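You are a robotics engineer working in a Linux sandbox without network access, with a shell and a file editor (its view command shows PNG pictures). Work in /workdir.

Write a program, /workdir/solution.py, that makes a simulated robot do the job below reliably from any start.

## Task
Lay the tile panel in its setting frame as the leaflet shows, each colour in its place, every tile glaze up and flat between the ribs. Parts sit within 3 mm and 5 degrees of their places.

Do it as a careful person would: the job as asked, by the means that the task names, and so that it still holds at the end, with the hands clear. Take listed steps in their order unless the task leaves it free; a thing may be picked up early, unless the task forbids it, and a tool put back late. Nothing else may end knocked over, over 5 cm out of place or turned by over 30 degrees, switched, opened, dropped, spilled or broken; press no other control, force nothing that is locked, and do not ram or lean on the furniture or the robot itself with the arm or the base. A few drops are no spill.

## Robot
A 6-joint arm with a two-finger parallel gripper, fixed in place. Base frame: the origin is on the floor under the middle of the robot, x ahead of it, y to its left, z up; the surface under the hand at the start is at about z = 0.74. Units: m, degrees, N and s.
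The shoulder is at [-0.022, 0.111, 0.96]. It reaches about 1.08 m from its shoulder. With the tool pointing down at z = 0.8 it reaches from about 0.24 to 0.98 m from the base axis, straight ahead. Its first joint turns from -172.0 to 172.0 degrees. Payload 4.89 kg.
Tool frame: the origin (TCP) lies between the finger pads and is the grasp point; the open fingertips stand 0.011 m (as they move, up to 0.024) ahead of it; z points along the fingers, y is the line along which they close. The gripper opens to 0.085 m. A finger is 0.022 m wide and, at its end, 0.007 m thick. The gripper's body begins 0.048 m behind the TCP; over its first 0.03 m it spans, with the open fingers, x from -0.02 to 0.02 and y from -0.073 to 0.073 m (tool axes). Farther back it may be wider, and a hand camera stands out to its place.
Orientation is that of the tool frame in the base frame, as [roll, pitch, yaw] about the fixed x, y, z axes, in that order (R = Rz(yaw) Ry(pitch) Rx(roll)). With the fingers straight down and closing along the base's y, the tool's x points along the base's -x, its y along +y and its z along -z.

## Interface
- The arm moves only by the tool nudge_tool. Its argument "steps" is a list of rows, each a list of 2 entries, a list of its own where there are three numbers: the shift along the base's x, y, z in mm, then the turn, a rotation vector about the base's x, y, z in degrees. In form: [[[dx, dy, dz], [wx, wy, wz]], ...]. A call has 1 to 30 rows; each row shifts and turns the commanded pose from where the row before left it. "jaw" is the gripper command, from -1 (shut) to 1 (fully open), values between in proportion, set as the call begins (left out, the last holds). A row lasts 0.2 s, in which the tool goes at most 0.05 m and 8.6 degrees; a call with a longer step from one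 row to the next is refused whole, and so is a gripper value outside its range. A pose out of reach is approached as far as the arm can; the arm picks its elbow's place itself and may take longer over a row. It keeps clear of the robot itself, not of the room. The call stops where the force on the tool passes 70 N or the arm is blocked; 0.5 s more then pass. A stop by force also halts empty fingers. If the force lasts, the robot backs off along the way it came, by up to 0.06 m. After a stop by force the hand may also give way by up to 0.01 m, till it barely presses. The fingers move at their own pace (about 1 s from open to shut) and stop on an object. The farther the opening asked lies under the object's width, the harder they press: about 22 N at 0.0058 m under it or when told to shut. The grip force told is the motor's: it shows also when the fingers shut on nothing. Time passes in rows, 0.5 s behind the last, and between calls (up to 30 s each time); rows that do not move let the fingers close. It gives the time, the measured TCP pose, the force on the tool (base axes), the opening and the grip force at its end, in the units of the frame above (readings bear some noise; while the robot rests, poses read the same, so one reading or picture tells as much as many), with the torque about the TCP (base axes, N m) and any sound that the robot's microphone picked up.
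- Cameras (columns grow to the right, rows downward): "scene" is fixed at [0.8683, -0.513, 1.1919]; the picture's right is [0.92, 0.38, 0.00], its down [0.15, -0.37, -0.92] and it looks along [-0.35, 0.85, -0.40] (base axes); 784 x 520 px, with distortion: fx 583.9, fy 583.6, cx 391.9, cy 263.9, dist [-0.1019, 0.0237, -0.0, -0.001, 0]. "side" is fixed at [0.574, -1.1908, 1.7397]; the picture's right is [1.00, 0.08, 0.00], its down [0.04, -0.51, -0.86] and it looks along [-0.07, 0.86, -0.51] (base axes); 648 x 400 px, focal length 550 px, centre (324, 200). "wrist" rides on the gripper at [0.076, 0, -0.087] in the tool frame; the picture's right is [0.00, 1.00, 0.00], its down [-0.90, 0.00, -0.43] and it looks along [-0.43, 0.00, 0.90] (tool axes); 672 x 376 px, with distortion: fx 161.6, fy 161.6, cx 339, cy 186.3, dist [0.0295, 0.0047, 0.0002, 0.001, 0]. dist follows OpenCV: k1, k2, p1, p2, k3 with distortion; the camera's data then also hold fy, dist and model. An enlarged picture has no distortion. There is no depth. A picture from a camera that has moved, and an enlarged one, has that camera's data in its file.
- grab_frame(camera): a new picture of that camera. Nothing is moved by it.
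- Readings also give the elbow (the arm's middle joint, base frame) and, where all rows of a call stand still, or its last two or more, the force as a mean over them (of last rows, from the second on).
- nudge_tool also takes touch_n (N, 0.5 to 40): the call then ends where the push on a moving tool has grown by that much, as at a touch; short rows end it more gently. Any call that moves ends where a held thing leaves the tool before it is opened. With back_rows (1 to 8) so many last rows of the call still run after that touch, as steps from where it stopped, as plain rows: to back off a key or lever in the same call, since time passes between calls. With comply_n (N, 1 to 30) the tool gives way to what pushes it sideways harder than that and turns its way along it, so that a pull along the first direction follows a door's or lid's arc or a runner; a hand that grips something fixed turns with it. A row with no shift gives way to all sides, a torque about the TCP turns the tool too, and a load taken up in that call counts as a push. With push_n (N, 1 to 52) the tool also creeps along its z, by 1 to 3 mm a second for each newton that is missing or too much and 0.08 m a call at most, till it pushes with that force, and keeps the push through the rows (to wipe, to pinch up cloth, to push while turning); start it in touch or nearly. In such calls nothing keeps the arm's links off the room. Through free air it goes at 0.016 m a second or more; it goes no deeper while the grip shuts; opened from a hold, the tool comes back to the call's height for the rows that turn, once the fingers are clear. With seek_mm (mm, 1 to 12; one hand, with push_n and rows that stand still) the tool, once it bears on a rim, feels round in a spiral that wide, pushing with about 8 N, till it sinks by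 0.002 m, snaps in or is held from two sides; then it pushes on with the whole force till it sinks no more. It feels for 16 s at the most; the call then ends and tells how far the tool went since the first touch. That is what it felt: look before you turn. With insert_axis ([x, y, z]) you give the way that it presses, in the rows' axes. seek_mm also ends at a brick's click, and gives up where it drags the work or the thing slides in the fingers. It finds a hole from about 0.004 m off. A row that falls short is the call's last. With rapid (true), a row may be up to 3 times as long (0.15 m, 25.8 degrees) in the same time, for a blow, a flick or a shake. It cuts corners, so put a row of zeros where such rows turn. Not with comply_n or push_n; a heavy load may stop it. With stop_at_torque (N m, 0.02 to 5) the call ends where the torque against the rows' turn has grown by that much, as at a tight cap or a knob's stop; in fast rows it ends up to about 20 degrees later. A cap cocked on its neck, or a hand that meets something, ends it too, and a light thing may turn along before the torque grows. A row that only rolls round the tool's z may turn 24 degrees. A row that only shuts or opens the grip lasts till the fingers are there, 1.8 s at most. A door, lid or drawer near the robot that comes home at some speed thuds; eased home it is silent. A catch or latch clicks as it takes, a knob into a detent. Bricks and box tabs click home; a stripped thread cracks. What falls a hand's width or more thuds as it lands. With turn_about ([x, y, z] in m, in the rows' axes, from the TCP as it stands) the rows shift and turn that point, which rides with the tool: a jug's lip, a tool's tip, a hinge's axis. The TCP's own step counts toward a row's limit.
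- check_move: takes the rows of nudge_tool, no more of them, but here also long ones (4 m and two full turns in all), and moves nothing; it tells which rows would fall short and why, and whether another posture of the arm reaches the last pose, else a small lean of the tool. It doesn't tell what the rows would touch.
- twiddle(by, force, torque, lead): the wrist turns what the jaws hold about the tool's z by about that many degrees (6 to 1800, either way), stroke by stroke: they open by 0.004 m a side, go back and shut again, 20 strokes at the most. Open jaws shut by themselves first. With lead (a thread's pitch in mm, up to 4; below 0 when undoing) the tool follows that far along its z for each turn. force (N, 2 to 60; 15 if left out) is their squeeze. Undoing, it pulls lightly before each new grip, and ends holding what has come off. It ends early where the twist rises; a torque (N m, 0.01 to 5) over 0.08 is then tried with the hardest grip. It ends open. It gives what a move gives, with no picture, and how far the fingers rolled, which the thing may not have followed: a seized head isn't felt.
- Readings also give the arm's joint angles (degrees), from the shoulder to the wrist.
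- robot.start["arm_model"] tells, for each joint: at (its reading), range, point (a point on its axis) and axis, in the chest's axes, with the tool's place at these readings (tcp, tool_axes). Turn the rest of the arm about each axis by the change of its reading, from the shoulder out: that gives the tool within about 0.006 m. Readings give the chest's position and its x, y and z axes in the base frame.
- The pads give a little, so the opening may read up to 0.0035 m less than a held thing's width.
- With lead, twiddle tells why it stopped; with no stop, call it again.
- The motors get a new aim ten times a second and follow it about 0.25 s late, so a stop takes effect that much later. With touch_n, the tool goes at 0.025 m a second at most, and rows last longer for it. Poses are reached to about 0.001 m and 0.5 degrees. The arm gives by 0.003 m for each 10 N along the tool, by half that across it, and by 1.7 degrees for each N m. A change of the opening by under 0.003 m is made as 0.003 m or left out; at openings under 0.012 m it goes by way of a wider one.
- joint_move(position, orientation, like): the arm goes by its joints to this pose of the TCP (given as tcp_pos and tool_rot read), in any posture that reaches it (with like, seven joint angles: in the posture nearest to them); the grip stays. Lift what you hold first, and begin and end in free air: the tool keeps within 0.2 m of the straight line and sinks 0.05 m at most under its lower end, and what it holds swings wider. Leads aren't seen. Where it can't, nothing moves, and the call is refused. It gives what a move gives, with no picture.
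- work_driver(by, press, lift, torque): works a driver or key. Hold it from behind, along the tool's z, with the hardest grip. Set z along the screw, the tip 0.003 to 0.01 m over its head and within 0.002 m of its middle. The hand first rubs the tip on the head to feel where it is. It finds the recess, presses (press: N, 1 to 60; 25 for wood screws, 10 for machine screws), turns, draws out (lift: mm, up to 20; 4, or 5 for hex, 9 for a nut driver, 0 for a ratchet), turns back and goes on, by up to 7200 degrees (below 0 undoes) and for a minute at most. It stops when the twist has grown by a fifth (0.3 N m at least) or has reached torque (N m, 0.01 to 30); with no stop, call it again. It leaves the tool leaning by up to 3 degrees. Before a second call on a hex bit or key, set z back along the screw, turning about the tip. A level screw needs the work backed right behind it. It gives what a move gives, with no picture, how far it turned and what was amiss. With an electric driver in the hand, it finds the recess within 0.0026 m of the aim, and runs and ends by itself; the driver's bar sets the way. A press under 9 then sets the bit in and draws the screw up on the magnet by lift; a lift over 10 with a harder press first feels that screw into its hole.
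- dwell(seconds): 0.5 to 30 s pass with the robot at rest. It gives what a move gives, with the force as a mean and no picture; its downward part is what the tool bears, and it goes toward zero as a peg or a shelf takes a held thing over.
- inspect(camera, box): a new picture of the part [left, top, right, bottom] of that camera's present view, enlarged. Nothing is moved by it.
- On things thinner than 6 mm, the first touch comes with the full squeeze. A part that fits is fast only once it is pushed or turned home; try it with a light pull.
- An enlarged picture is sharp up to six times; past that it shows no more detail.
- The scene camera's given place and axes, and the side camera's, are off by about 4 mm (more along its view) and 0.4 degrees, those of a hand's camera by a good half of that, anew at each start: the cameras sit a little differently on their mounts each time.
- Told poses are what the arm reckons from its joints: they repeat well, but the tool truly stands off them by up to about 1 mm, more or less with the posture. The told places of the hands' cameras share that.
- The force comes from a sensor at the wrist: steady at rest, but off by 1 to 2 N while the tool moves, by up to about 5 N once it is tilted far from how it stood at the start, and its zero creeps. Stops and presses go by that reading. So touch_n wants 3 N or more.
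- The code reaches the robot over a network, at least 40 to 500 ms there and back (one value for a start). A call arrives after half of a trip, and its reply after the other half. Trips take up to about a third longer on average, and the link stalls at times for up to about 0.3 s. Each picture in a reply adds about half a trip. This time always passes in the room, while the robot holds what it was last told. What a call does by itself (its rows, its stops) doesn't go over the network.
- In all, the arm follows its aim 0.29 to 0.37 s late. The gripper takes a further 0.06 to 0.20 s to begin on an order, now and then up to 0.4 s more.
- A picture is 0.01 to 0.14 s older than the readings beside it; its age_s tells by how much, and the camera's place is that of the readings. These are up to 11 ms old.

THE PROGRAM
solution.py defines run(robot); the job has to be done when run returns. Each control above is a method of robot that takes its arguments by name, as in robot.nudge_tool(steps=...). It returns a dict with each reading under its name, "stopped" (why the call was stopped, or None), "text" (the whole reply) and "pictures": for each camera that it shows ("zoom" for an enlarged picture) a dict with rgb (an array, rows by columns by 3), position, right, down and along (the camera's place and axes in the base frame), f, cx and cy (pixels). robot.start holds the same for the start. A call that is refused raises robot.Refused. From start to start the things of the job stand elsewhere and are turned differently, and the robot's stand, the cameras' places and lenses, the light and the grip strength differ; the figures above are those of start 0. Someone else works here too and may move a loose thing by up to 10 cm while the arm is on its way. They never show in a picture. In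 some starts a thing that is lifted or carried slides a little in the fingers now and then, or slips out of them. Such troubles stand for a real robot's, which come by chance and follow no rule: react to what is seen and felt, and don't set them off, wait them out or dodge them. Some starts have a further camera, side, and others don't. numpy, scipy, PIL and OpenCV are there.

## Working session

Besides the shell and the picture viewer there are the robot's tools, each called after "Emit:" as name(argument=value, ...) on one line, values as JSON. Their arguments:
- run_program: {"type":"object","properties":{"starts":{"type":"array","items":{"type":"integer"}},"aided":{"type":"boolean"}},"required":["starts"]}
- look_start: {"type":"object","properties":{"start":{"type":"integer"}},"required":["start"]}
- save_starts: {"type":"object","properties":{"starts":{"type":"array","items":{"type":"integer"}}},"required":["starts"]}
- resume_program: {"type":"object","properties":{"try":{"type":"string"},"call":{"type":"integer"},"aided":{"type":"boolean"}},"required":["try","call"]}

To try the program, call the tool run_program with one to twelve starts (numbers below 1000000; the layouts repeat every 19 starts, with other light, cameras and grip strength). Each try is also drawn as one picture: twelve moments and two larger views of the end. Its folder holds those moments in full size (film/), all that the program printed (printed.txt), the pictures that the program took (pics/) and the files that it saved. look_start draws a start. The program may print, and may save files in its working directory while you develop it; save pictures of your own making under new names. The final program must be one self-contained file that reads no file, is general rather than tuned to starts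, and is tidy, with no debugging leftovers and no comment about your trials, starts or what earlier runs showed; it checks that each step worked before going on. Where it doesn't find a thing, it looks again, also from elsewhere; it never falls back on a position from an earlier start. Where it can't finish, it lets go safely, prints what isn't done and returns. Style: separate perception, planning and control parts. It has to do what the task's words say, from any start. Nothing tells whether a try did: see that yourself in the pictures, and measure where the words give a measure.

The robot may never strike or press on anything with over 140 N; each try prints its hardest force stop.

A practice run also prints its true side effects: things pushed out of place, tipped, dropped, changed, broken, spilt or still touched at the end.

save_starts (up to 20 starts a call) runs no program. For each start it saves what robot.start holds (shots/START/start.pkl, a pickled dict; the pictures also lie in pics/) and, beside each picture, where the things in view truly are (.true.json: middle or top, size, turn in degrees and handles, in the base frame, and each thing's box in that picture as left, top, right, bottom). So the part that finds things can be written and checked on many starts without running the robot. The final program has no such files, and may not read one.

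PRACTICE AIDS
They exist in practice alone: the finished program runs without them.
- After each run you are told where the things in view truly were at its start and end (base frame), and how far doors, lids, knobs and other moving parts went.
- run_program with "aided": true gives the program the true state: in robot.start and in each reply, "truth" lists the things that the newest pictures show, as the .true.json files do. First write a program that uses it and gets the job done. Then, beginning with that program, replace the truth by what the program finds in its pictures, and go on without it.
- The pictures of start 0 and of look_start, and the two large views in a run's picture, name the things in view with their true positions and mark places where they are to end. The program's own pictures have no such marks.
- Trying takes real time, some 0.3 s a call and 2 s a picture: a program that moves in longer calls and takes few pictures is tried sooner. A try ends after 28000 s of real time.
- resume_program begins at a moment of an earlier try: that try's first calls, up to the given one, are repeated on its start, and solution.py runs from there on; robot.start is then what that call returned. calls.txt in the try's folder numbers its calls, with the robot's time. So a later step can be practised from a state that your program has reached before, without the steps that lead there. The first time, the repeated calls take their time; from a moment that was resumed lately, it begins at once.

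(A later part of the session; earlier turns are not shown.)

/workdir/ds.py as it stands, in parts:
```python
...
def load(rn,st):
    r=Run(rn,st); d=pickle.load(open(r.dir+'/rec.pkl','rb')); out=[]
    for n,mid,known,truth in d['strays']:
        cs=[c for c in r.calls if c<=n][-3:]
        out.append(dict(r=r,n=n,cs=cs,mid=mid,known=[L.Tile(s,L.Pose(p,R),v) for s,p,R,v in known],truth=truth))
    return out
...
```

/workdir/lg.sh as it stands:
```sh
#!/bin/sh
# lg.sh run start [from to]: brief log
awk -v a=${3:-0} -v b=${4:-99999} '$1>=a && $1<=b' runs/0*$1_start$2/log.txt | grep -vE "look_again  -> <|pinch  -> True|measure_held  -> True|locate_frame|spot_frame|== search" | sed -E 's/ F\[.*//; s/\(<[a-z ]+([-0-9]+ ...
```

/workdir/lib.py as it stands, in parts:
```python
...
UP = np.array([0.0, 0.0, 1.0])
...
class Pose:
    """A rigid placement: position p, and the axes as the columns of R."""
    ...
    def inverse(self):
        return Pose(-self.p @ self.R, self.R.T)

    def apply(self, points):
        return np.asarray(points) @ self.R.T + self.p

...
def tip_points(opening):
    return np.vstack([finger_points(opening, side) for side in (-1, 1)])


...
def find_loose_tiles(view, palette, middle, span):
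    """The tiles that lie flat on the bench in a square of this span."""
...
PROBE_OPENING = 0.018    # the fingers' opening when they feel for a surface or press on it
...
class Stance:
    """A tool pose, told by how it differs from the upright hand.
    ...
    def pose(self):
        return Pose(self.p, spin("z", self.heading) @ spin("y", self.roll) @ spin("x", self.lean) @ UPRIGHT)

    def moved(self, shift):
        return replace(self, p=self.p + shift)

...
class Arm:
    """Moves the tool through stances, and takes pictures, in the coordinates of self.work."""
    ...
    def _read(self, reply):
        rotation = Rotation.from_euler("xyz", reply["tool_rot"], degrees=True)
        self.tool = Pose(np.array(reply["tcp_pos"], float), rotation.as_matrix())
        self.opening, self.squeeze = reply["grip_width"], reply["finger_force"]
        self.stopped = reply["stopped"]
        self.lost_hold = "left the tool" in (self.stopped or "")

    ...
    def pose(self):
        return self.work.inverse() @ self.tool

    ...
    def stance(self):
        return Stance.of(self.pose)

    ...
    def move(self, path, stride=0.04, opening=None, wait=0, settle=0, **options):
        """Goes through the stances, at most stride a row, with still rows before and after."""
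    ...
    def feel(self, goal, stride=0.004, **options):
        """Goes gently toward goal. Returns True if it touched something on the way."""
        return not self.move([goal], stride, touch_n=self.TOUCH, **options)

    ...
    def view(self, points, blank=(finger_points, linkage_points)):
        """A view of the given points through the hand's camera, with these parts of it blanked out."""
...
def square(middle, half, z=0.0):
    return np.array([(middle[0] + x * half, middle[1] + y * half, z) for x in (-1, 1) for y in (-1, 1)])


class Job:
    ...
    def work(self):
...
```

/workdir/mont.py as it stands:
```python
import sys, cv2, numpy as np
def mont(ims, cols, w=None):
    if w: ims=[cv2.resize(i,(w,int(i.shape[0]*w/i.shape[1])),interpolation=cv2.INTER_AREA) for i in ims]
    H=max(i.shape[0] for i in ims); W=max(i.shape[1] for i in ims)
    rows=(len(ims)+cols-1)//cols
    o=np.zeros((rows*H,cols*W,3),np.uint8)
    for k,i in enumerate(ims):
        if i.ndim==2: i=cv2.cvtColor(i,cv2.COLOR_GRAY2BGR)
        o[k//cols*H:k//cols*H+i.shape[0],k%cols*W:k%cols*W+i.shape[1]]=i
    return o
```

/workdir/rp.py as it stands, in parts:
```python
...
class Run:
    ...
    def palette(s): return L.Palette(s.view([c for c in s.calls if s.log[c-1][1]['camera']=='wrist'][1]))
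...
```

```bash
cd /workdir && ./lg.sh 14 2 | tail -90
```

```text
  20 calibrate (P([ 1.9  0.8 -1.1] [ 0.06 -0.    0.01]) P([-1.4  0.   1.2] [-0.11 -0.12 -0.04]) 0.0001) 
  22 scan (-0.2600 0.0450) -> None 6 loose
  24 scan (-0.3800 0.0450) -> None 6 loose
  26 scan (0.2600 0.0450) -> None 12 loose
  28 scan (0.3800 0.0450) -> None 12 loose
  30 scan (-0.2600 0.0450) -> None 12 loose
  32 scan (-0.3800 0.0450) -> None 12 loose
  34 scan (0.2600 0.0450) -> None 12 loose
  36 scan (0.3800 0.0450) -> None 12 loose
  38 scan (-0.2600 -0.0200) -> None 16 loose
  40 scan (-0.3800 -0.0200) -> None 16 loose
  42 scan (0.2600 -0.0200) -> None 19 loose
  42 choose (-147,63 <white square -329.4,145.9,5.5 y0.6> G[-329.4,145.9,29.1 h0.6] w38 o48 c0.0) 
  59 press -0.0001 
  59 choose (-147,0 <grey long -291.4,54.7,5.5 y89.8> G[-291.4,54.7,29.1 h-0.2] w38 o48 c0.0) 
  77 press -0.0001 
  77 choose (-105,42 <grey long -291.8,-54.6,5.5 y89.6> G[-291.8,-54.6,29.1 h-0.4] w38 o48 c0.0) 
  93 press -0.0002 
  93 choose (-63,63 <grey square -395.4,144.6,5.5 y-0.2> G[-395.4,144.6,29.1 h-0.2] w38 o48 c0.0) 
 100 STOP SLIP at [-395.2,144.9,52.9 h-0.4] goal [-395.1,145.2,52.7 h-0.4]
 101 measure_held False at [-395.2,144.9,52.9 h-0.4] w29.9 f0
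 108 find_stray < square -390.7,144.5,5.3 y-0.2 p0.3 r0.6> 
 108 choose (-63,63 <grey square -390.7,144.5,5.5 y-0.2> G[-390.7,144.5,29.1 h-0.2] w38 o48 c0.0) 
 110 look_again None 
 116 find_stray None 
 116 choose (-63,63 <grey square -334.8,149.9,5.5 y-0.2> G[-334.8,149.9,29.1 h-0.2] w38 o48 c0.0) 
 132 press -0.0001 
 132 choose (-126,-63 <green long -227.1,54.7,5.5 y90.2> G[-227.1,54.7,29.1 h0.2] w38 o48 c0.0) 
 151 press -0.0002 
 151 choose (-84,-21 <green long -358.2,-54.8,5.5 y90.4> G[-358.2,-54.8,29.1 h0.4] w38 o48 c0.0) 
 173 press -0.0002 
 173 choose (-42,21 <green long 226.2,54.4,5.5 y90.1> G[226.2,54.4,29.1 h0.1] w38 o48 c0.0) 
 181 STOP SLIP at [-35.7,21.4,52.2 h88.4] goal [-41.7,21.0,52.4 h89.8]
 182 measure_held False at [-36.0,21.3,52.0 h88.4] w29.9 f0
 189 find_stray < long 3.3,23.9,14.5 y163.8 p0.2 r-1.9> 
 189 choose (None <green long 3.3,23.9,14.5 y163.8 p0.2 r-1.9> G[3.1,23.3,34.4 h73.8 r-1.9 l-0.2] w38 o48 c3.3) 
 196 STOP touch at [225.1,44.7,26.0 h0.0] goal [225.0,45.0,20.4 h0.0]
 198 set_aside True at [224.9,44.9,37.8 h0.0] w44.5 f0
 198 choose (-42,21 <green long 225.1,44.4,5.5 y90.1> G[225.1,44.4,29.1 h0.1] w38 o48 c0.0) 
 215 press -0.0002 
 215 choose (0,63 <green long 226.1,-55.2,5.5 y90.1> G[226.1,-55.2,29.1 h0.1] w38 o48 c0.0) 
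 232 press -0.0000 
 232 choose (-63,-63 <white square -253.5,159.5,5.5 y15.4> G[-256.7,158.6,27.8 h-74.6 r0.0 l20.0] w38 o48 c4.2) 
 244 STOP touch at [-269.7,117.3,27.6 h-0.1 r-0.1 l20.2] goal [-270.0,116.5,22.9 h0.0 r-0.0 l20.0]
 246 set_aside True at [-270.2,116.2,39.8 h-0.1 r-0.1 l20.2] w44.5 f0
 246 choose (-63,-63 <white square -269.7,120.6,5.5 y89.9> G[-274.2,120.6,29.1 h-90.1] w38 o48 c0.4) 
 265 press -0.0001 
 265 choose (-21,-42 <white long -226.0,-54.3,5.5 y89.9> G[-226.0,-54.3,29.1 h-0.1] w38 o48 c0.0) 
 282 press 0.0001 
 282 choose (21,0 <white long 358.7,55.9,5.5 y90.0> G[358.7,55.9,29.1 h-0.0] w38 o48 c0.0) 
 301 press -0.0001 
 301 choose (63,42 <white long -424.3,-55.0,5.5 y89.9> G[-424.3,-55.0,29.1 h-0.1] w38 o48 c0.0) 
 318 press -0.0003 
 318 choose (42,-63 <grey long 292.1,55.1,5.5 y90.1> G[292.1,55.1,29.1 h0.1] w38 o48 c0.0) 
 336 press -0.0001 
 336 choose (84,-21 <grey long 424.2,-54.3,5.5 y90.0> G[424.2,-54.3,29.1 h-0.0] w38 o48 c0.0) 
 344 STOP SLIP at [127.9,-25.7,52.8 h78.6] goal [84.2,-21.0,52.3 h90.0]
 345 measure_held False at [127.5,-25.7,52.8 h78.6] w30.4 f0
 352 find_stray < long 186.0,-28.1,12.2 y153.2 p-8.4 r2.1> 
 352 choose (None <grey long 186.0,-28.1,12.2 y153.2 p-8.4 r2.1> G[190.3,-29.5,33.2 h63.5 r2.1 l18.4] w38 o48 c3.7) 
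 359 STOP touch at [225.8,-30.5,27.5 h-0.2 r0.0 l10.2] goal [225.0,-31.2,21.6 h-0.0 r0.1 l10.1]
 361 set_aside True at [225.3,-31.3,39.0 h-0.2 r0.0 l10.2] w44.5 f0
 361 choose (84,-21 <grey long 225.7,-29.5,5.5 y90.0> G[225.7,-29.5,29.1 h-0.0] w38 o48 c0.0) 
 377 press -0.0002 
 377 choose (126,21 <grey long -358.5,55.1,5.5 y90.1> G[-358.5,55.1,29.1 h0.1] w38 o48 c0.0) 
 394 press -0.0001 
 394 choose (147,-42 <green long 357.6,-54.8,5.5 y90.0> G[357.6,-54.8,29.1 h0.0] w38 o48 c0.0) 
 410 press -0.0002 
 410 choose (105,-63 <green square 330.5,144.3,5.5 y-0.6> G[330.4,141.0,27.8 h-0.6 r0.0 l20.0] w38 o48 c4.0) 
 420 STOP touch at [315.1,86.8,28.3 h-0.3 r0.0 l20.0] goal [315.0,86.8,23.7 h-0.0 r0.0 l20.0]
 422 set_aside True at [315.2,86.9,40.3 h-0.3 r0.0 l20.0] w44.5 f0
 422 choose (105,-63 <green square 315.1,90.7,5.5 y-0.4> G[315.1,88.4,29.1 h-0.4] w38 o48 c0.0) 
 438 press -0.0002 
 438 choose (147,63 <grey square 394.9,144.9,5.5 y-0.6> G[394.9,141.0,27.9 h-0.6 r0.0 l28.0] w38 o48 c4.4) 
 448 STOP touch at [360.2,56.6,28.7 h0.2 r0.1 l28.1] goal [360.0,56.5,24.0 h0.0 r0.1 l28.1]
 450 set_aside True at [360.0,56.7,40.3 h0.2 r0.1 l28.1] w44.5 f0
 450 choose (147,63 <grey square 360.1,60.6,5.5 y90.0> G[360.1,53.9,29.1 h-0.0] w38 o48 c0.1) 
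 465 STOP touch at [146.7,56.9,36.9 h-0.1] goal [147.0,57.0,35.8 h-0.0]
 470 press -0.0002 
 470 choose (None <white square 263.6,162.2,5.5 y62.7> D[264.2,160.6,37.7 h20.0 r0.0 l28.0] by [  0. -30.   0.]) 
 483 find_stray < square 264.4,156.4,5.8 y58.6 p-1.1 r-0.5> 
 483 choose (None <white square 264.2,156.6,5.5 y61.5> D[264.8,154.9,37.7 h20.0 r0.0 l28.0] by [  0. -30.   0.]) 
 495 find_stray < square 264.2,152.7,5.6 y63.1 p0.6 r1.7> 
 495 choose (None <white square 264.6,152.5,5.5 y60.3> D[263.9,154.3,37.7 h20.0 r0.0 l20.0] by [  0. -30.   0.]) 
 507 find_stray < square 264.7,147.7,5.5 y54.7 p-3.6 r0.2> 
 507 choose (None <white square 264.6,147.9,5.5 y59.3> D[264.0,149.8,37.7 h20.0 r0.0 l20.0] by [  0. -30.   0.]) 
 519 find_stray < square 267.2,147.0,5.8 y54.8 p0.7 r3.6> 
```

View /workdir/runs/014_start2/film.png

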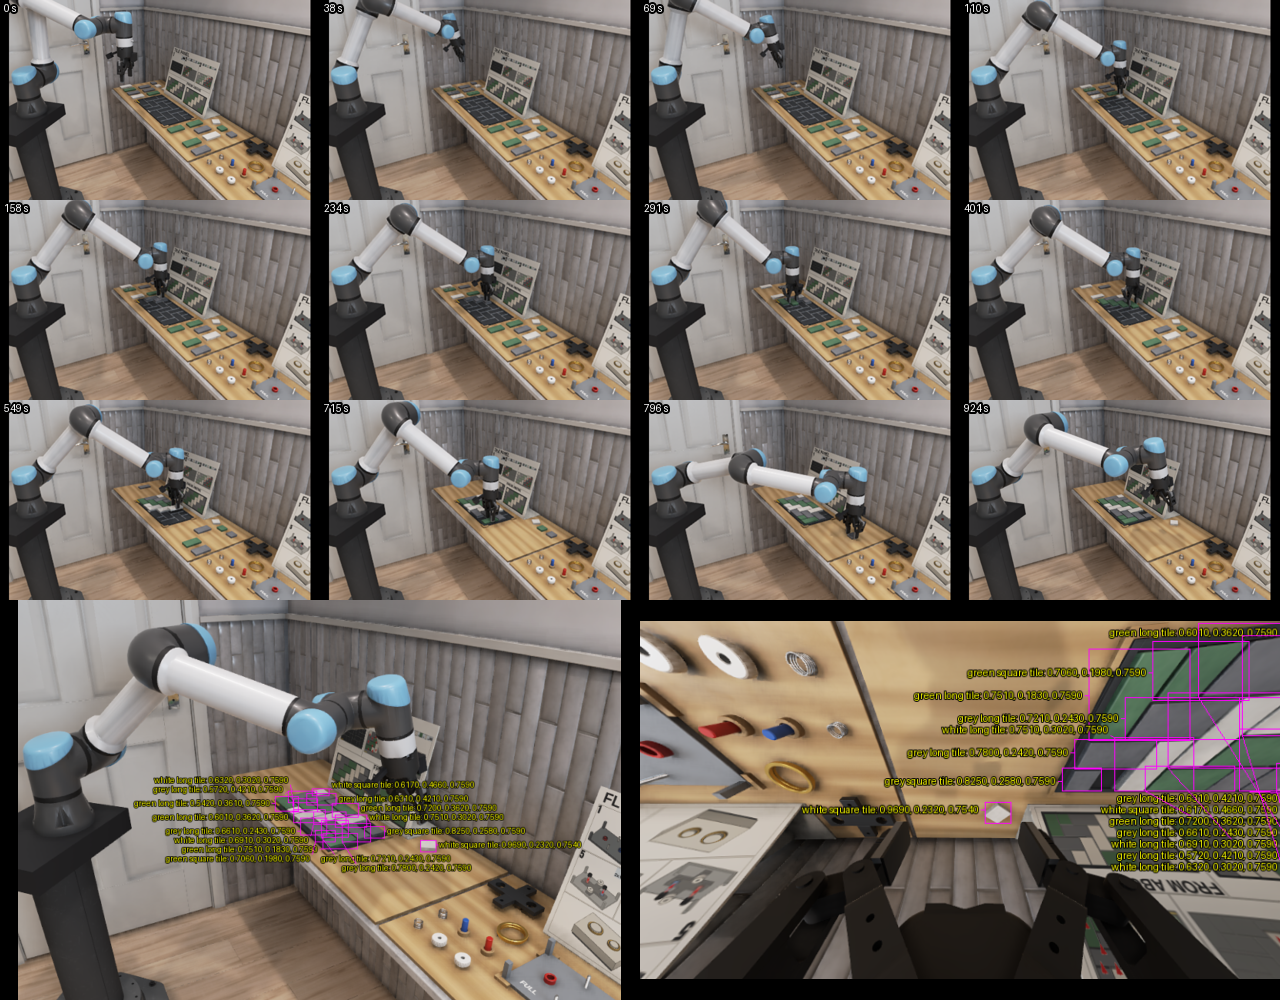

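```bash
cd /workdir && cat rp.py && python3 - <<'E'
import pickle,numpy as np
from lib import *
d=pickle.load(open('runs/014_start2/rec.pkl','rb'))
W=Pose(*d['work'])
for i in list(range(470,478))+list(range(495,502)):
    n,k,r=d['log'][i]
    if n!='nudge_tool': continue
    P=W.inverse()@Pose(np.array(r['tcp_pos']),Rotation.from_euler('xyz',r['tool_rot'],degrees=True).as_matrix())
    print(i+1,len(k['steps']),(np.sum([s[0] for s in k['steps']],axis=0)@W.R).round(1),(P.p*1e3).round(1),(np.array(r['wrist_force'])@W.R).round(1),r['grip_width'],str(r['stopped'])[:60])
E
```

```text
"""offline access to a recorded run"""
import pickle, glob, cv2, numpy as np, itertools
import lib as L
from mont import mont
np.set_printoptions(precision=3,suppress=True,linewidth=200)
class Run:
    def __init__(s,n,st='*'):
        s.dir=glob.glob(f'/workdir/runs/{int(n):03d}_start{st}')[0]; d=pickle.load(open(s.dir+'/rec.pkl','rb'))
        s.start=d['start']; s.log=d['log']; s.work=L.Pose(*d['work']); s.mount=L.Pose(*d['mount'])
        s.calls=[i+1 for i,(n,k,r) in enumerate(s.log) if n=='inspect']
        files=sorted(glob.glob(s.dir+'/pics/*_zoom.png'),key=lambda f:int(f.split('/')[-1].split('_')[0]))
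        s.files=dict(zip(s.calls,files[-len(s.calls):] if len(files)>len(s.calls) else files))
    def pic(s,c):
        p=dict(s.log[c-1][2]['pictures']['zoom']); p['rgb']=cv2.imread(s.files[c])[:,:,::-1].copy(); return p
    def state(s,c):
        while 'tcp_pos' not in s.log[c-1][2]: c-=1
        r=s.log[c-1][2]
        return s.work.inverse()@L.Pose(np.array(r['tcp_pos']),L.Rotation.from_euler('xyz',r['tool_rot'],degrees=True).as_matrix()), r['grip_width']
    def view(s,c,blank=True):
        p=s.pic(c); t,w=s.state(c); R=L.told_camera(p).R; v=L.View(p,s.work.inverse()@L.Pose((s.work@t).p-R@L.told_camera(s.start['pictures']['wrist']).local(s.start['tcp_pos']),R)@s.mount); v.rgb=p['rgb']
        if blank:
            for part,side in itertools.product((L.finger_points,L.linkage_points),(-1,1)): v.hide(t.apply(part(w,side)))
        return v
    def palette(s): return L.Palette(s.view([c for c in s.calls if s.log[c-1][1]['camera']=='wrist'][1]))
def draw(v,tiles=(),col=(0,0,255),im=None,mask=True):
    if im is None:
        im=v.rgb[:,:,::-1].copy()
        if mask: im[np.isnan(v.tones[...,0])]//=2; im[np.isnan(v.tones[...,0]),0]+=60
    for t in tiles:
        p,_,_,_=L.outline(t,v.pose.p)
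        for q in v.project(p): cv2.circle(im,(int(q[0]*8),int(q[1]*8)),8,col,-1,cv2.LINE_AA,3)
        q=v.project(t.pose.p); cv2.putText(im,t.colour[:3]+t.colour[-1:],(int(q[0])-14,int(q[1])),0,.4,col,1)
    return im
class Fake:
    """replays a run for as long as the calls have the same names"""
    class Refused(Exception): pass
    def __init__(s,run): s.r=run; s.start=run.start; s.n=0
    def __getattr__(s,name):
        def g(**k):
            if s.n>=len(s.r.log) or s.r.log[s.n][0]!=name: raise SystemExit(f'diverged at {s.n+1}')
            s.n+=1; r=dict(s.r.log[s.n-1][2])
            if name=='inspect': r['pictures']={'zoom':s.r.pic(s.n)}
            return r
        return g
471 1 [ 0.1 -0.5 13.9] [147.   62.   69.2] [1.1 1.3 0.3] 0.0185 None
472 12 [117.1  98.4  -1.6] [265.  160.6  67.4] [-0.5  0.5  0.7] 0.0185 None
473 3 [ -0.3  -0.  -15.9] [264.2 161.2  51.8] [-0.9  0.9  1.1] 0.0185 None
474 10 [ -0.   -0.2 -18. ] [264.5 161.2  37.7] [-0.1  1.4  1.7] 0.0185 stopped in row 10: the force on the tool changed by as much 
475 9 [  0. -30.  -2.] [264.8 131.3  37.3] [0.1 2.5 4.2] 0.0185 None
476 4 [ 0.3  0.1 31.1] [264.2 131.1  66.5] [0.4 0.4 0.5] 0.0185 None
477 1 [-0.4 -0.1  4.7] [264.3 131.   71.2] [0.1 0.5 0.1] 0.0185 None
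478 7 [ -0.6 -56.   68.4] [263.3  75.4 140.2] [0.5 0.6 0.5] 0.0853 None
496 7 [-70.5 139.6 -72.2] [263.9 154.5  67.6] [0.1 1.1 0.8] 0.0179 None
497 3 [ -0.   -0.1 -16. ] [263.6 154.7  51.8] [0.4 0.8 1.5] 0.0179 None
498 10 [  0.1  -0.1 -18. ] [263.9 154.4  37.5] [0.5 0.6 1.2] 0.0179 stopped in row 10: the force on the tool changed by as much 
499 9 [  0. -30.  -2.] [265.  124.9  36.6] [0.5 2.1 3.7] 0.0185 None
500 4 [ 0.7  0.4 30.8] [265.2 125.1  66.1] [0.3 1.3 0.1] 0.0179 None
501 1 [0.1 0.2 5.3] [265.2 125.3  71.3] [0.6 0.1 0.3] 0.0179 None
502 6 [ -0.6 -50.2  68.4] [264.1  74.9 140.3] [0.3 0.6 0.3] 0.0853 None
```

```bash
cd /workdir && ./lg.sh 14 13 | grep -vE "press -?0.000[0-5]" | tail -70
```

```text
  20 calibrate (P([ 0.1 -2.4  0.4] [ 0.04 -0.01  0.  ]) P([-0.5 -3.3 -1.2] [-0.05  0.06 -0.23]) 0.0001) 
  22 scan (-0.2600 0.0450) -> None 6 loose
  24 scan (-0.3800 0.0450) -> None 6 loose
  26 scan (0.2600 0.0450) -> None 12 loose
  28 scan (0.3800 0.0450) -> None 15 loose
  30 scan (-0.2600 0.0450) -> None 15 loose
  32 scan (-0.3800 0.0450) -> None 15 loose
  34 scan (0.2600 0.0450) -> None 15 loose
  36 scan (0.3800 0.0450) -> None 15 loose
  38 scan (-0.2600 -0.0200) -> None 19 loose
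  38 choose (-147,63 <white square -329.5,143.5,5.5 y0.4> G[-329.5,143.5,29.1 h0.4] w38 o48 c0.0) 
  44 STOP SLIP at [-330.2,145.4,52.6 h0.2] goal [-330.1,145.6,52.7 h0.2]
  45 measure_held False at [-330.2,145.4,52.6 h0.2] w30.4 f0
  52 find_stray < square -329.3,145.2,5.4 y-0.7 p-0.3 r-0.2> 
  52 choose (-147,63 <white square -329.2,144.7,5.5 y-0.6> G[-329.2,144.7,29.1 h-0.6] w38 o48 c0.0) 
  69 choose (-147,0 <grey long -291.2,-55.0,5.5 y90.0> G[-291.2,-55.0,29.1 h-0.0] w38 o48 c0.0) 
  89 choose (-105,42 <grey long -291.8,55.0,5.5 y90.0> G[-291.8,55.0,29.1 h0.0] w38 o48 c0.0) 
 106 choose (-63,63 <grey square -395.1,144.8,5.5 y-0.3> G[-395.1,144.8,29.1 h-0.3] w38 o48 c0.0) 
 122 choose (-126,-63 <green long -225.9,70.0,5.5 y93.1> G[-225.9,70.0,29.1 h3.1] w38 o48 c0.0) 
 138 choose (-84,-21 <green long -357.7,-54.4,5.5 y89.9> G[-357.7,-54.4,29.1 h-0.1] w38 o48 c0.0) 
 156 choose (-42,21 <green long 226.3,54.3,5.5 y89.8> G[226.3,54.3,29.1 h-0.2] w38 o48 c0.0) 
 174 choose (0,63 <green long 226.1,-55.3,5.5 y90.0> G[226.1,-55.3,29.1 h0.0] w38 o48 c0.0) 
 190 choose (-63,-63 <white square -265.4,145.3,5.5 y88.8> G[-274.4,145.5,29.1 h-91.2] w38 o48 c1.2) 
 207 choose (-21,-42 <white long -225.5,-54.5,5.5 y89.9> G[-225.5,-54.5,29.1 h-0.1] w38 o48 c0.0) 
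 228 choose (21,0 <white long -423.6,-54.8,5.5 y90.0> G[-423.6,-54.8,29.1 h-0.0] w38 o48 c0.0) 
 245 choose (63,42 <white long 358.2,55.1,5.5 y90.0> G[358.2,46.3,27.0 h-0.0 r0.0 l10.0] w38 o48 c3.7) 
 255 STOP touch at [300.1,-53.8,27.9 h-0.1 r-0.1 l9.9] goal [300.0,-54.3,22.8 h-0.0 r-0.1 l9.9]
 257 set_aside True at [300.0,-53.9,39.5 h-0.1 r-0.1 l9.9] w44.5 f0
 257 choose (63,42 <white long 300.1,-44.8,5.5 y90.0> G[300.1,-44.8,29.1 h-0.0] w38 o48 c0.0) 
 275 choose (42,-63 <grey long 292.2,54.9,5.5 y89.6> G[292.2,54.9,29.1 h-0.4] w38 o48 c0.0) 
 293 choose (84,-21 <grey long 424.0,-54.8,5.5 y89.6> G[424.0,-54.8,29.1 h-0.4] w38 o48 c0.0) 
 301 STOP SLIP at [111.5,-24.5,52.1 h-82.2] goal [83.5,-21.0,52.6 h-89.8]
 302 measure_held False at [111.3,-24.4,52.3 h-82.0] w30.4 f0
 309 find_stray < long 170.8,-34.7,14.1 y23.1 p-0.5 r1.6> 
 309 choose (None <grey long 170.8,-34.7,14.1 y23.1 p-0.5 r1.6> G[177.8,-32.3,34.1 h-66.8 r1.6 l0.5] w38 o48 c3.5) 
 316 STOP touch at [225.0,-23.1,25.9 h-0.1] goal [225.0,-22.6,20.8 h-0.0]
 318 set_aside True at [225.0,-23.1,38.3 h0.4] w44.5 f0
 318 choose (84,-21 <grey long 225.1,-30.9,5.5 y90.1> G[225.1,-30.9,29.1 h0.1] w38 o48 c0.0) 
 334 choose (126,21 <grey long -357.8,55.0,5.5 y89.9> G[-357.8,55.0,29.1 h-0.1] w38 o48 c0.0) 
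 352 choose (147,-42 <green long 358.3,-55.3,5.5 y90.0> G[358.3,-55.3,29.1 h0.0] w38 o48 c0.0) 
 368 choose (105,63 <white square 265.3,144.7,5.5 y-0.1> G[265.2,131.3,27.6 h-0.1 r0.0 l35.0] w38 o48 c5.0) 
 379 STOP touch at [239.5,74.3,27.2 h-0.1 r-0.2 l35.2] goal [240.0,74.1,22.6 h0.0 r-0.1 l35.2]
 381 set_aside True at [239.5,74.2,38.6 h-0.1 r-0.1 l35.2] w43.9 f0
 381 choose (105,63 <white square 239.9,91.2,5.5 y-0.1> G[239.9,86.7,29.1 h-0.1] w38 o48 c0.1) 
 397 choose (105,-63 <green square 338.0,134.5,5.5 y75.9> G[337.0,130.6,27.9 h-14.1 r0.0 l28.0] w38 o48 c4.4) 
 409 STOP touch at [315.2,40.8,28.9 h-0.2 r0.0 l27.9] goal [315.0,41.2,23.8 h-0.0 r0.1 l27.9]
 411 set_aside True at [315.2,40.8,41.2 h0.3 r0.0 l27.9] w43.9 f0
 411 choose (105,-63 <green square 315.2,45.3,5.5 y89.7> G[315.2,38.5,29.1 h-0.3] w38 o48 c0.1) 
 430 choose (147,63 <grey square 395.4,144.3,5.5 y0.4> G[395.5,131.2,26.3 h0.4 r0.0 l46.0] w38 o48 c5.4) 
 440 STOP touch at [360.0,2.1,26.5 h0.0 r-0.1 l46.0] goal [360.0,1.9,21.5 h-0.0 r0.0 l45.8]
 442 set_aside True at [360.3,1.9,38.2 h-0.0 r-0.1 l46.0] w43.9 f0
 442 choose (147,63 <grey square 360.1,15.5,5.5 y0.0> G[360.1,14.1,27.0 h0.0 r0.0 l10.0] w38 o48 c3.5) 
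 452 STOP touch at [360.0,13.7,27.8 h-0.0 r0.1 l9.8] goal [360.0,13.7,23.0 h0.0 r0.1 l9.8]
 454 set_aside True at [359.6,13.5,39.8 h-0.0 r0.1 l9.8] w44.5 f0
 454 choose (147,63 <grey square 360.0,15.0,5.5 y0.2> G[360.0,6.0,29.1 h0.2] w38 o48 c0.3) 
 470 == check_panel ()
```

```bash
cd /workdir && cat replay.py | head -30
cat > solution.py <<'E'
import sys, pickle; sys.path.insert(0,'/workdir')
from lib import *
import rp
class R2:
    def __init__(s,robot,start): s.r=robot; s.start=start; s.last=None
    def __getattr__(s,n):
        f=getattr(s.r,n)
        def g(**k): s.last=f(**k); return s.last
        return g
def run(robot):
    r=rp.Run(14,2); rb=R2(robot,r.start); arm=Arm(rb); arm.work,arm.mount=r.work,r.mount
    arm._read(robot.start); arm.aim=arm.tool; pal=r.palette()
    def F(t): print(t,(arm.pose.p*1e3).round(1),(np.array(rb.last['wrist_force'])@r.work.R).round(1),arm.stopped)
    def where():
        arm.move([arm.stance.moved(0.03*UP)],0.01)
        arm.move([Stance(np.array([.264,.06,.14]),lean=15)],opening=.085,settle=2)
        t=find_loose_tiles(arm.view(square([.264,.13],.1)),pal,np.array([.264,.13,0]),.26)
        print([( (x.pose.p*1e3).round(1),round(x.pose.yaw)) for x in t]); return t[0]
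    s=arm.stance
    for depth,lean in ((0.006,None),(0.009,28),(0.006,10),(0.006,0)):
        if lean is not None:
            hand=Stance(np.zeros(3),0,lean=lean); tips=hand.pose.apply(tip_points(PROBE_OPENING))
            s=hand.moved(t.pose.apply(t.half*UP)-tips[tips[:,2]<tips[:,2].min()+.0005].mean(axis=0))
            arm.move([s.moved(.03*UP),s.moved(.014*UP)],opening=PROBE_OPENING,settle=2); arm.feel(s.moved(-.004*UP),.002); s=arm.stance
        p=s.moved(-depth*UP); arm.move([p],.002,settle=2); F('pressed')
        arm.move([p.moved([0,-.01,0])],.004); F('10')
        arm.move([p.moved([0,-.02,0])],.004); F('20')
        t=where()
E
```

```text
"""replay(run, hooks): runs lib against a recording; hooks = {function name: wrapper(f,*a)}"""
from rp import *
def replay(r,hooks,lib=L):
    fake=Fake(r); old={}
    for n,h in hooks.items():
        old[n]=getattr(lib,n); setattr(lib,n,lambda *a,h=h,f=old[n],**k:h(fake.n,f,*a,**k))
    try: lib.run(fake)
    except SystemExit as e: print(e)
    for n,f in old.items(): setattr(lib,n,f)
```

Emit:
resume_program(try="014_start2", call=474)

```text
start 2: the program ran to its end; ended at 876 s after 30 calls; force stops 0; side effects: none; picture: runs/015_start2/film.png
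truly, at the start (base frame, m): green long tile middle [0.555, 0.516, 0.754], turned 45.0 degrees; grey long tile middle [0.431, 0.484, 0.754], turned 45.0 degrees; white square tile middle [0.545, 0.653, 0.754], turned 45.0 degrees; green long tile middle [0.89, 0.025, 0.754], turned 45.0 degrees; grey long tile middle [0.937, -0.022, 0.754], turned 45.0 degrees; white square tile middle [0.977, 0.245, 0.754], turned 17.0 degrees; green long tile middle [0.384, 0.531, 0.754], turned 45.0 degrees; grey square tile middle [1.058, 0.14, 0.754], turned 45.0 degrees; white long tile middle [0.337, 0.578, 0.754], turned 45.0 degrees; green long tile middle [0.797, 0.118, 0.754], turned 45.0 degrees; grey long tile middle [0.921, 0.149, 0.754], turned 45.0 degrees; white long tile middle [0.968, 0.103, 0.754], turned 45.0 degrees; grey long tile middle [0.508, 0.562, 0.754], turned 45.0 degrees; white long tile middle [0.477, 0.438, 0.754], turned 45.0 degrees; green square tile middle [1.012, 0.186, 0.754], turned 45.0 degrees; grey long tile middle [0.462, 0.609, 0.754], turned 45.0 degrees
truly, at the end (base frame, m): green long tile middle [0.542, 0.361, 0.759], turned -45.0 degrees; grey long tile middle [0.631, 0.421, 0.759], turned 45.0 degrees; white square tile middle [0.617, 0.466, 0.759], turned 45.0 degrees; green long tile middle [0.751, 0.183, 0.759], turned 45.0 degrees; grey long tile middle [0.72, 0.243, 0.759], turned 135.0 degrees; white square tile middle [0.972, 0.233, 0.754], turned 17.0 degrees; green long tile middle [0.601, 0.362, 0.759], turned 135.0 degrees; grey square tile middle [0.825, 0.258, 0.759], turned 45.0 degrees; white long tile middle [0.751, 0.302, 0.759], turned 45.0 degrees; green long tile middle [0.72, 0.362, 0.759], turned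 135.0 degrees; grey long tile middle [0.661, 0.243, 0.759], turned 135.0 degrees; white long tile middle [0.691, 0.302, 0.759], turned 45.0 degrees; grey long tile middle [0.572, 0.421, 0.759], turned 45.0 degrees; white long tile middle [0.632, 0.302, 0.759], turned 45.0 degrees; green square tile middle [0.706, 0.198, 0.759], turned 45.0 degrees; grey long tile middle [0.78, 0.242, 0.759], turned 135.0 degrees
pressed [264.5 161.3  37.6] [-1.6  0.1 10.4] None
10 [263.4 153.3  37.4] [-1.6  7.6 13.1] None
20 [264.9 142.9  37.1] [-3.1 10.  20.8] None
[(array([266. , 157.1,   5.5]), 61)]
pressed [266.5 155.1  37.4] [-3.  -2.  15.1] None
10 [266.5 151.5  37.2] [-1.5 15.5 26.9] None
20 [267.6 136.1  37.1] [-1.6 16.1 39.7] None
[(array([268.4, 149.4,   5.5]), 62)]
pressed [268.9 155.5  41.7] [1.7 0.1 0.5] None
10 [268.1 146.   41.1] [0.6 1.1 0.6] None
20 [268.6 136.6  41.1] [0.4 0.4 1.1] None
[(array([268.8, 149.7,   5.5]), 62)]
pressed [266.6 137.1  60. ] [1.4 0.7 0.6] None
10 [267.3 127.   60.9] [ 0.6  1.1 -0. ] None
20 [267.4 117.   60. ] [0.6 0.6 0.6] None
[(array([268.5, 149.7,   5.5]), 62)]
```

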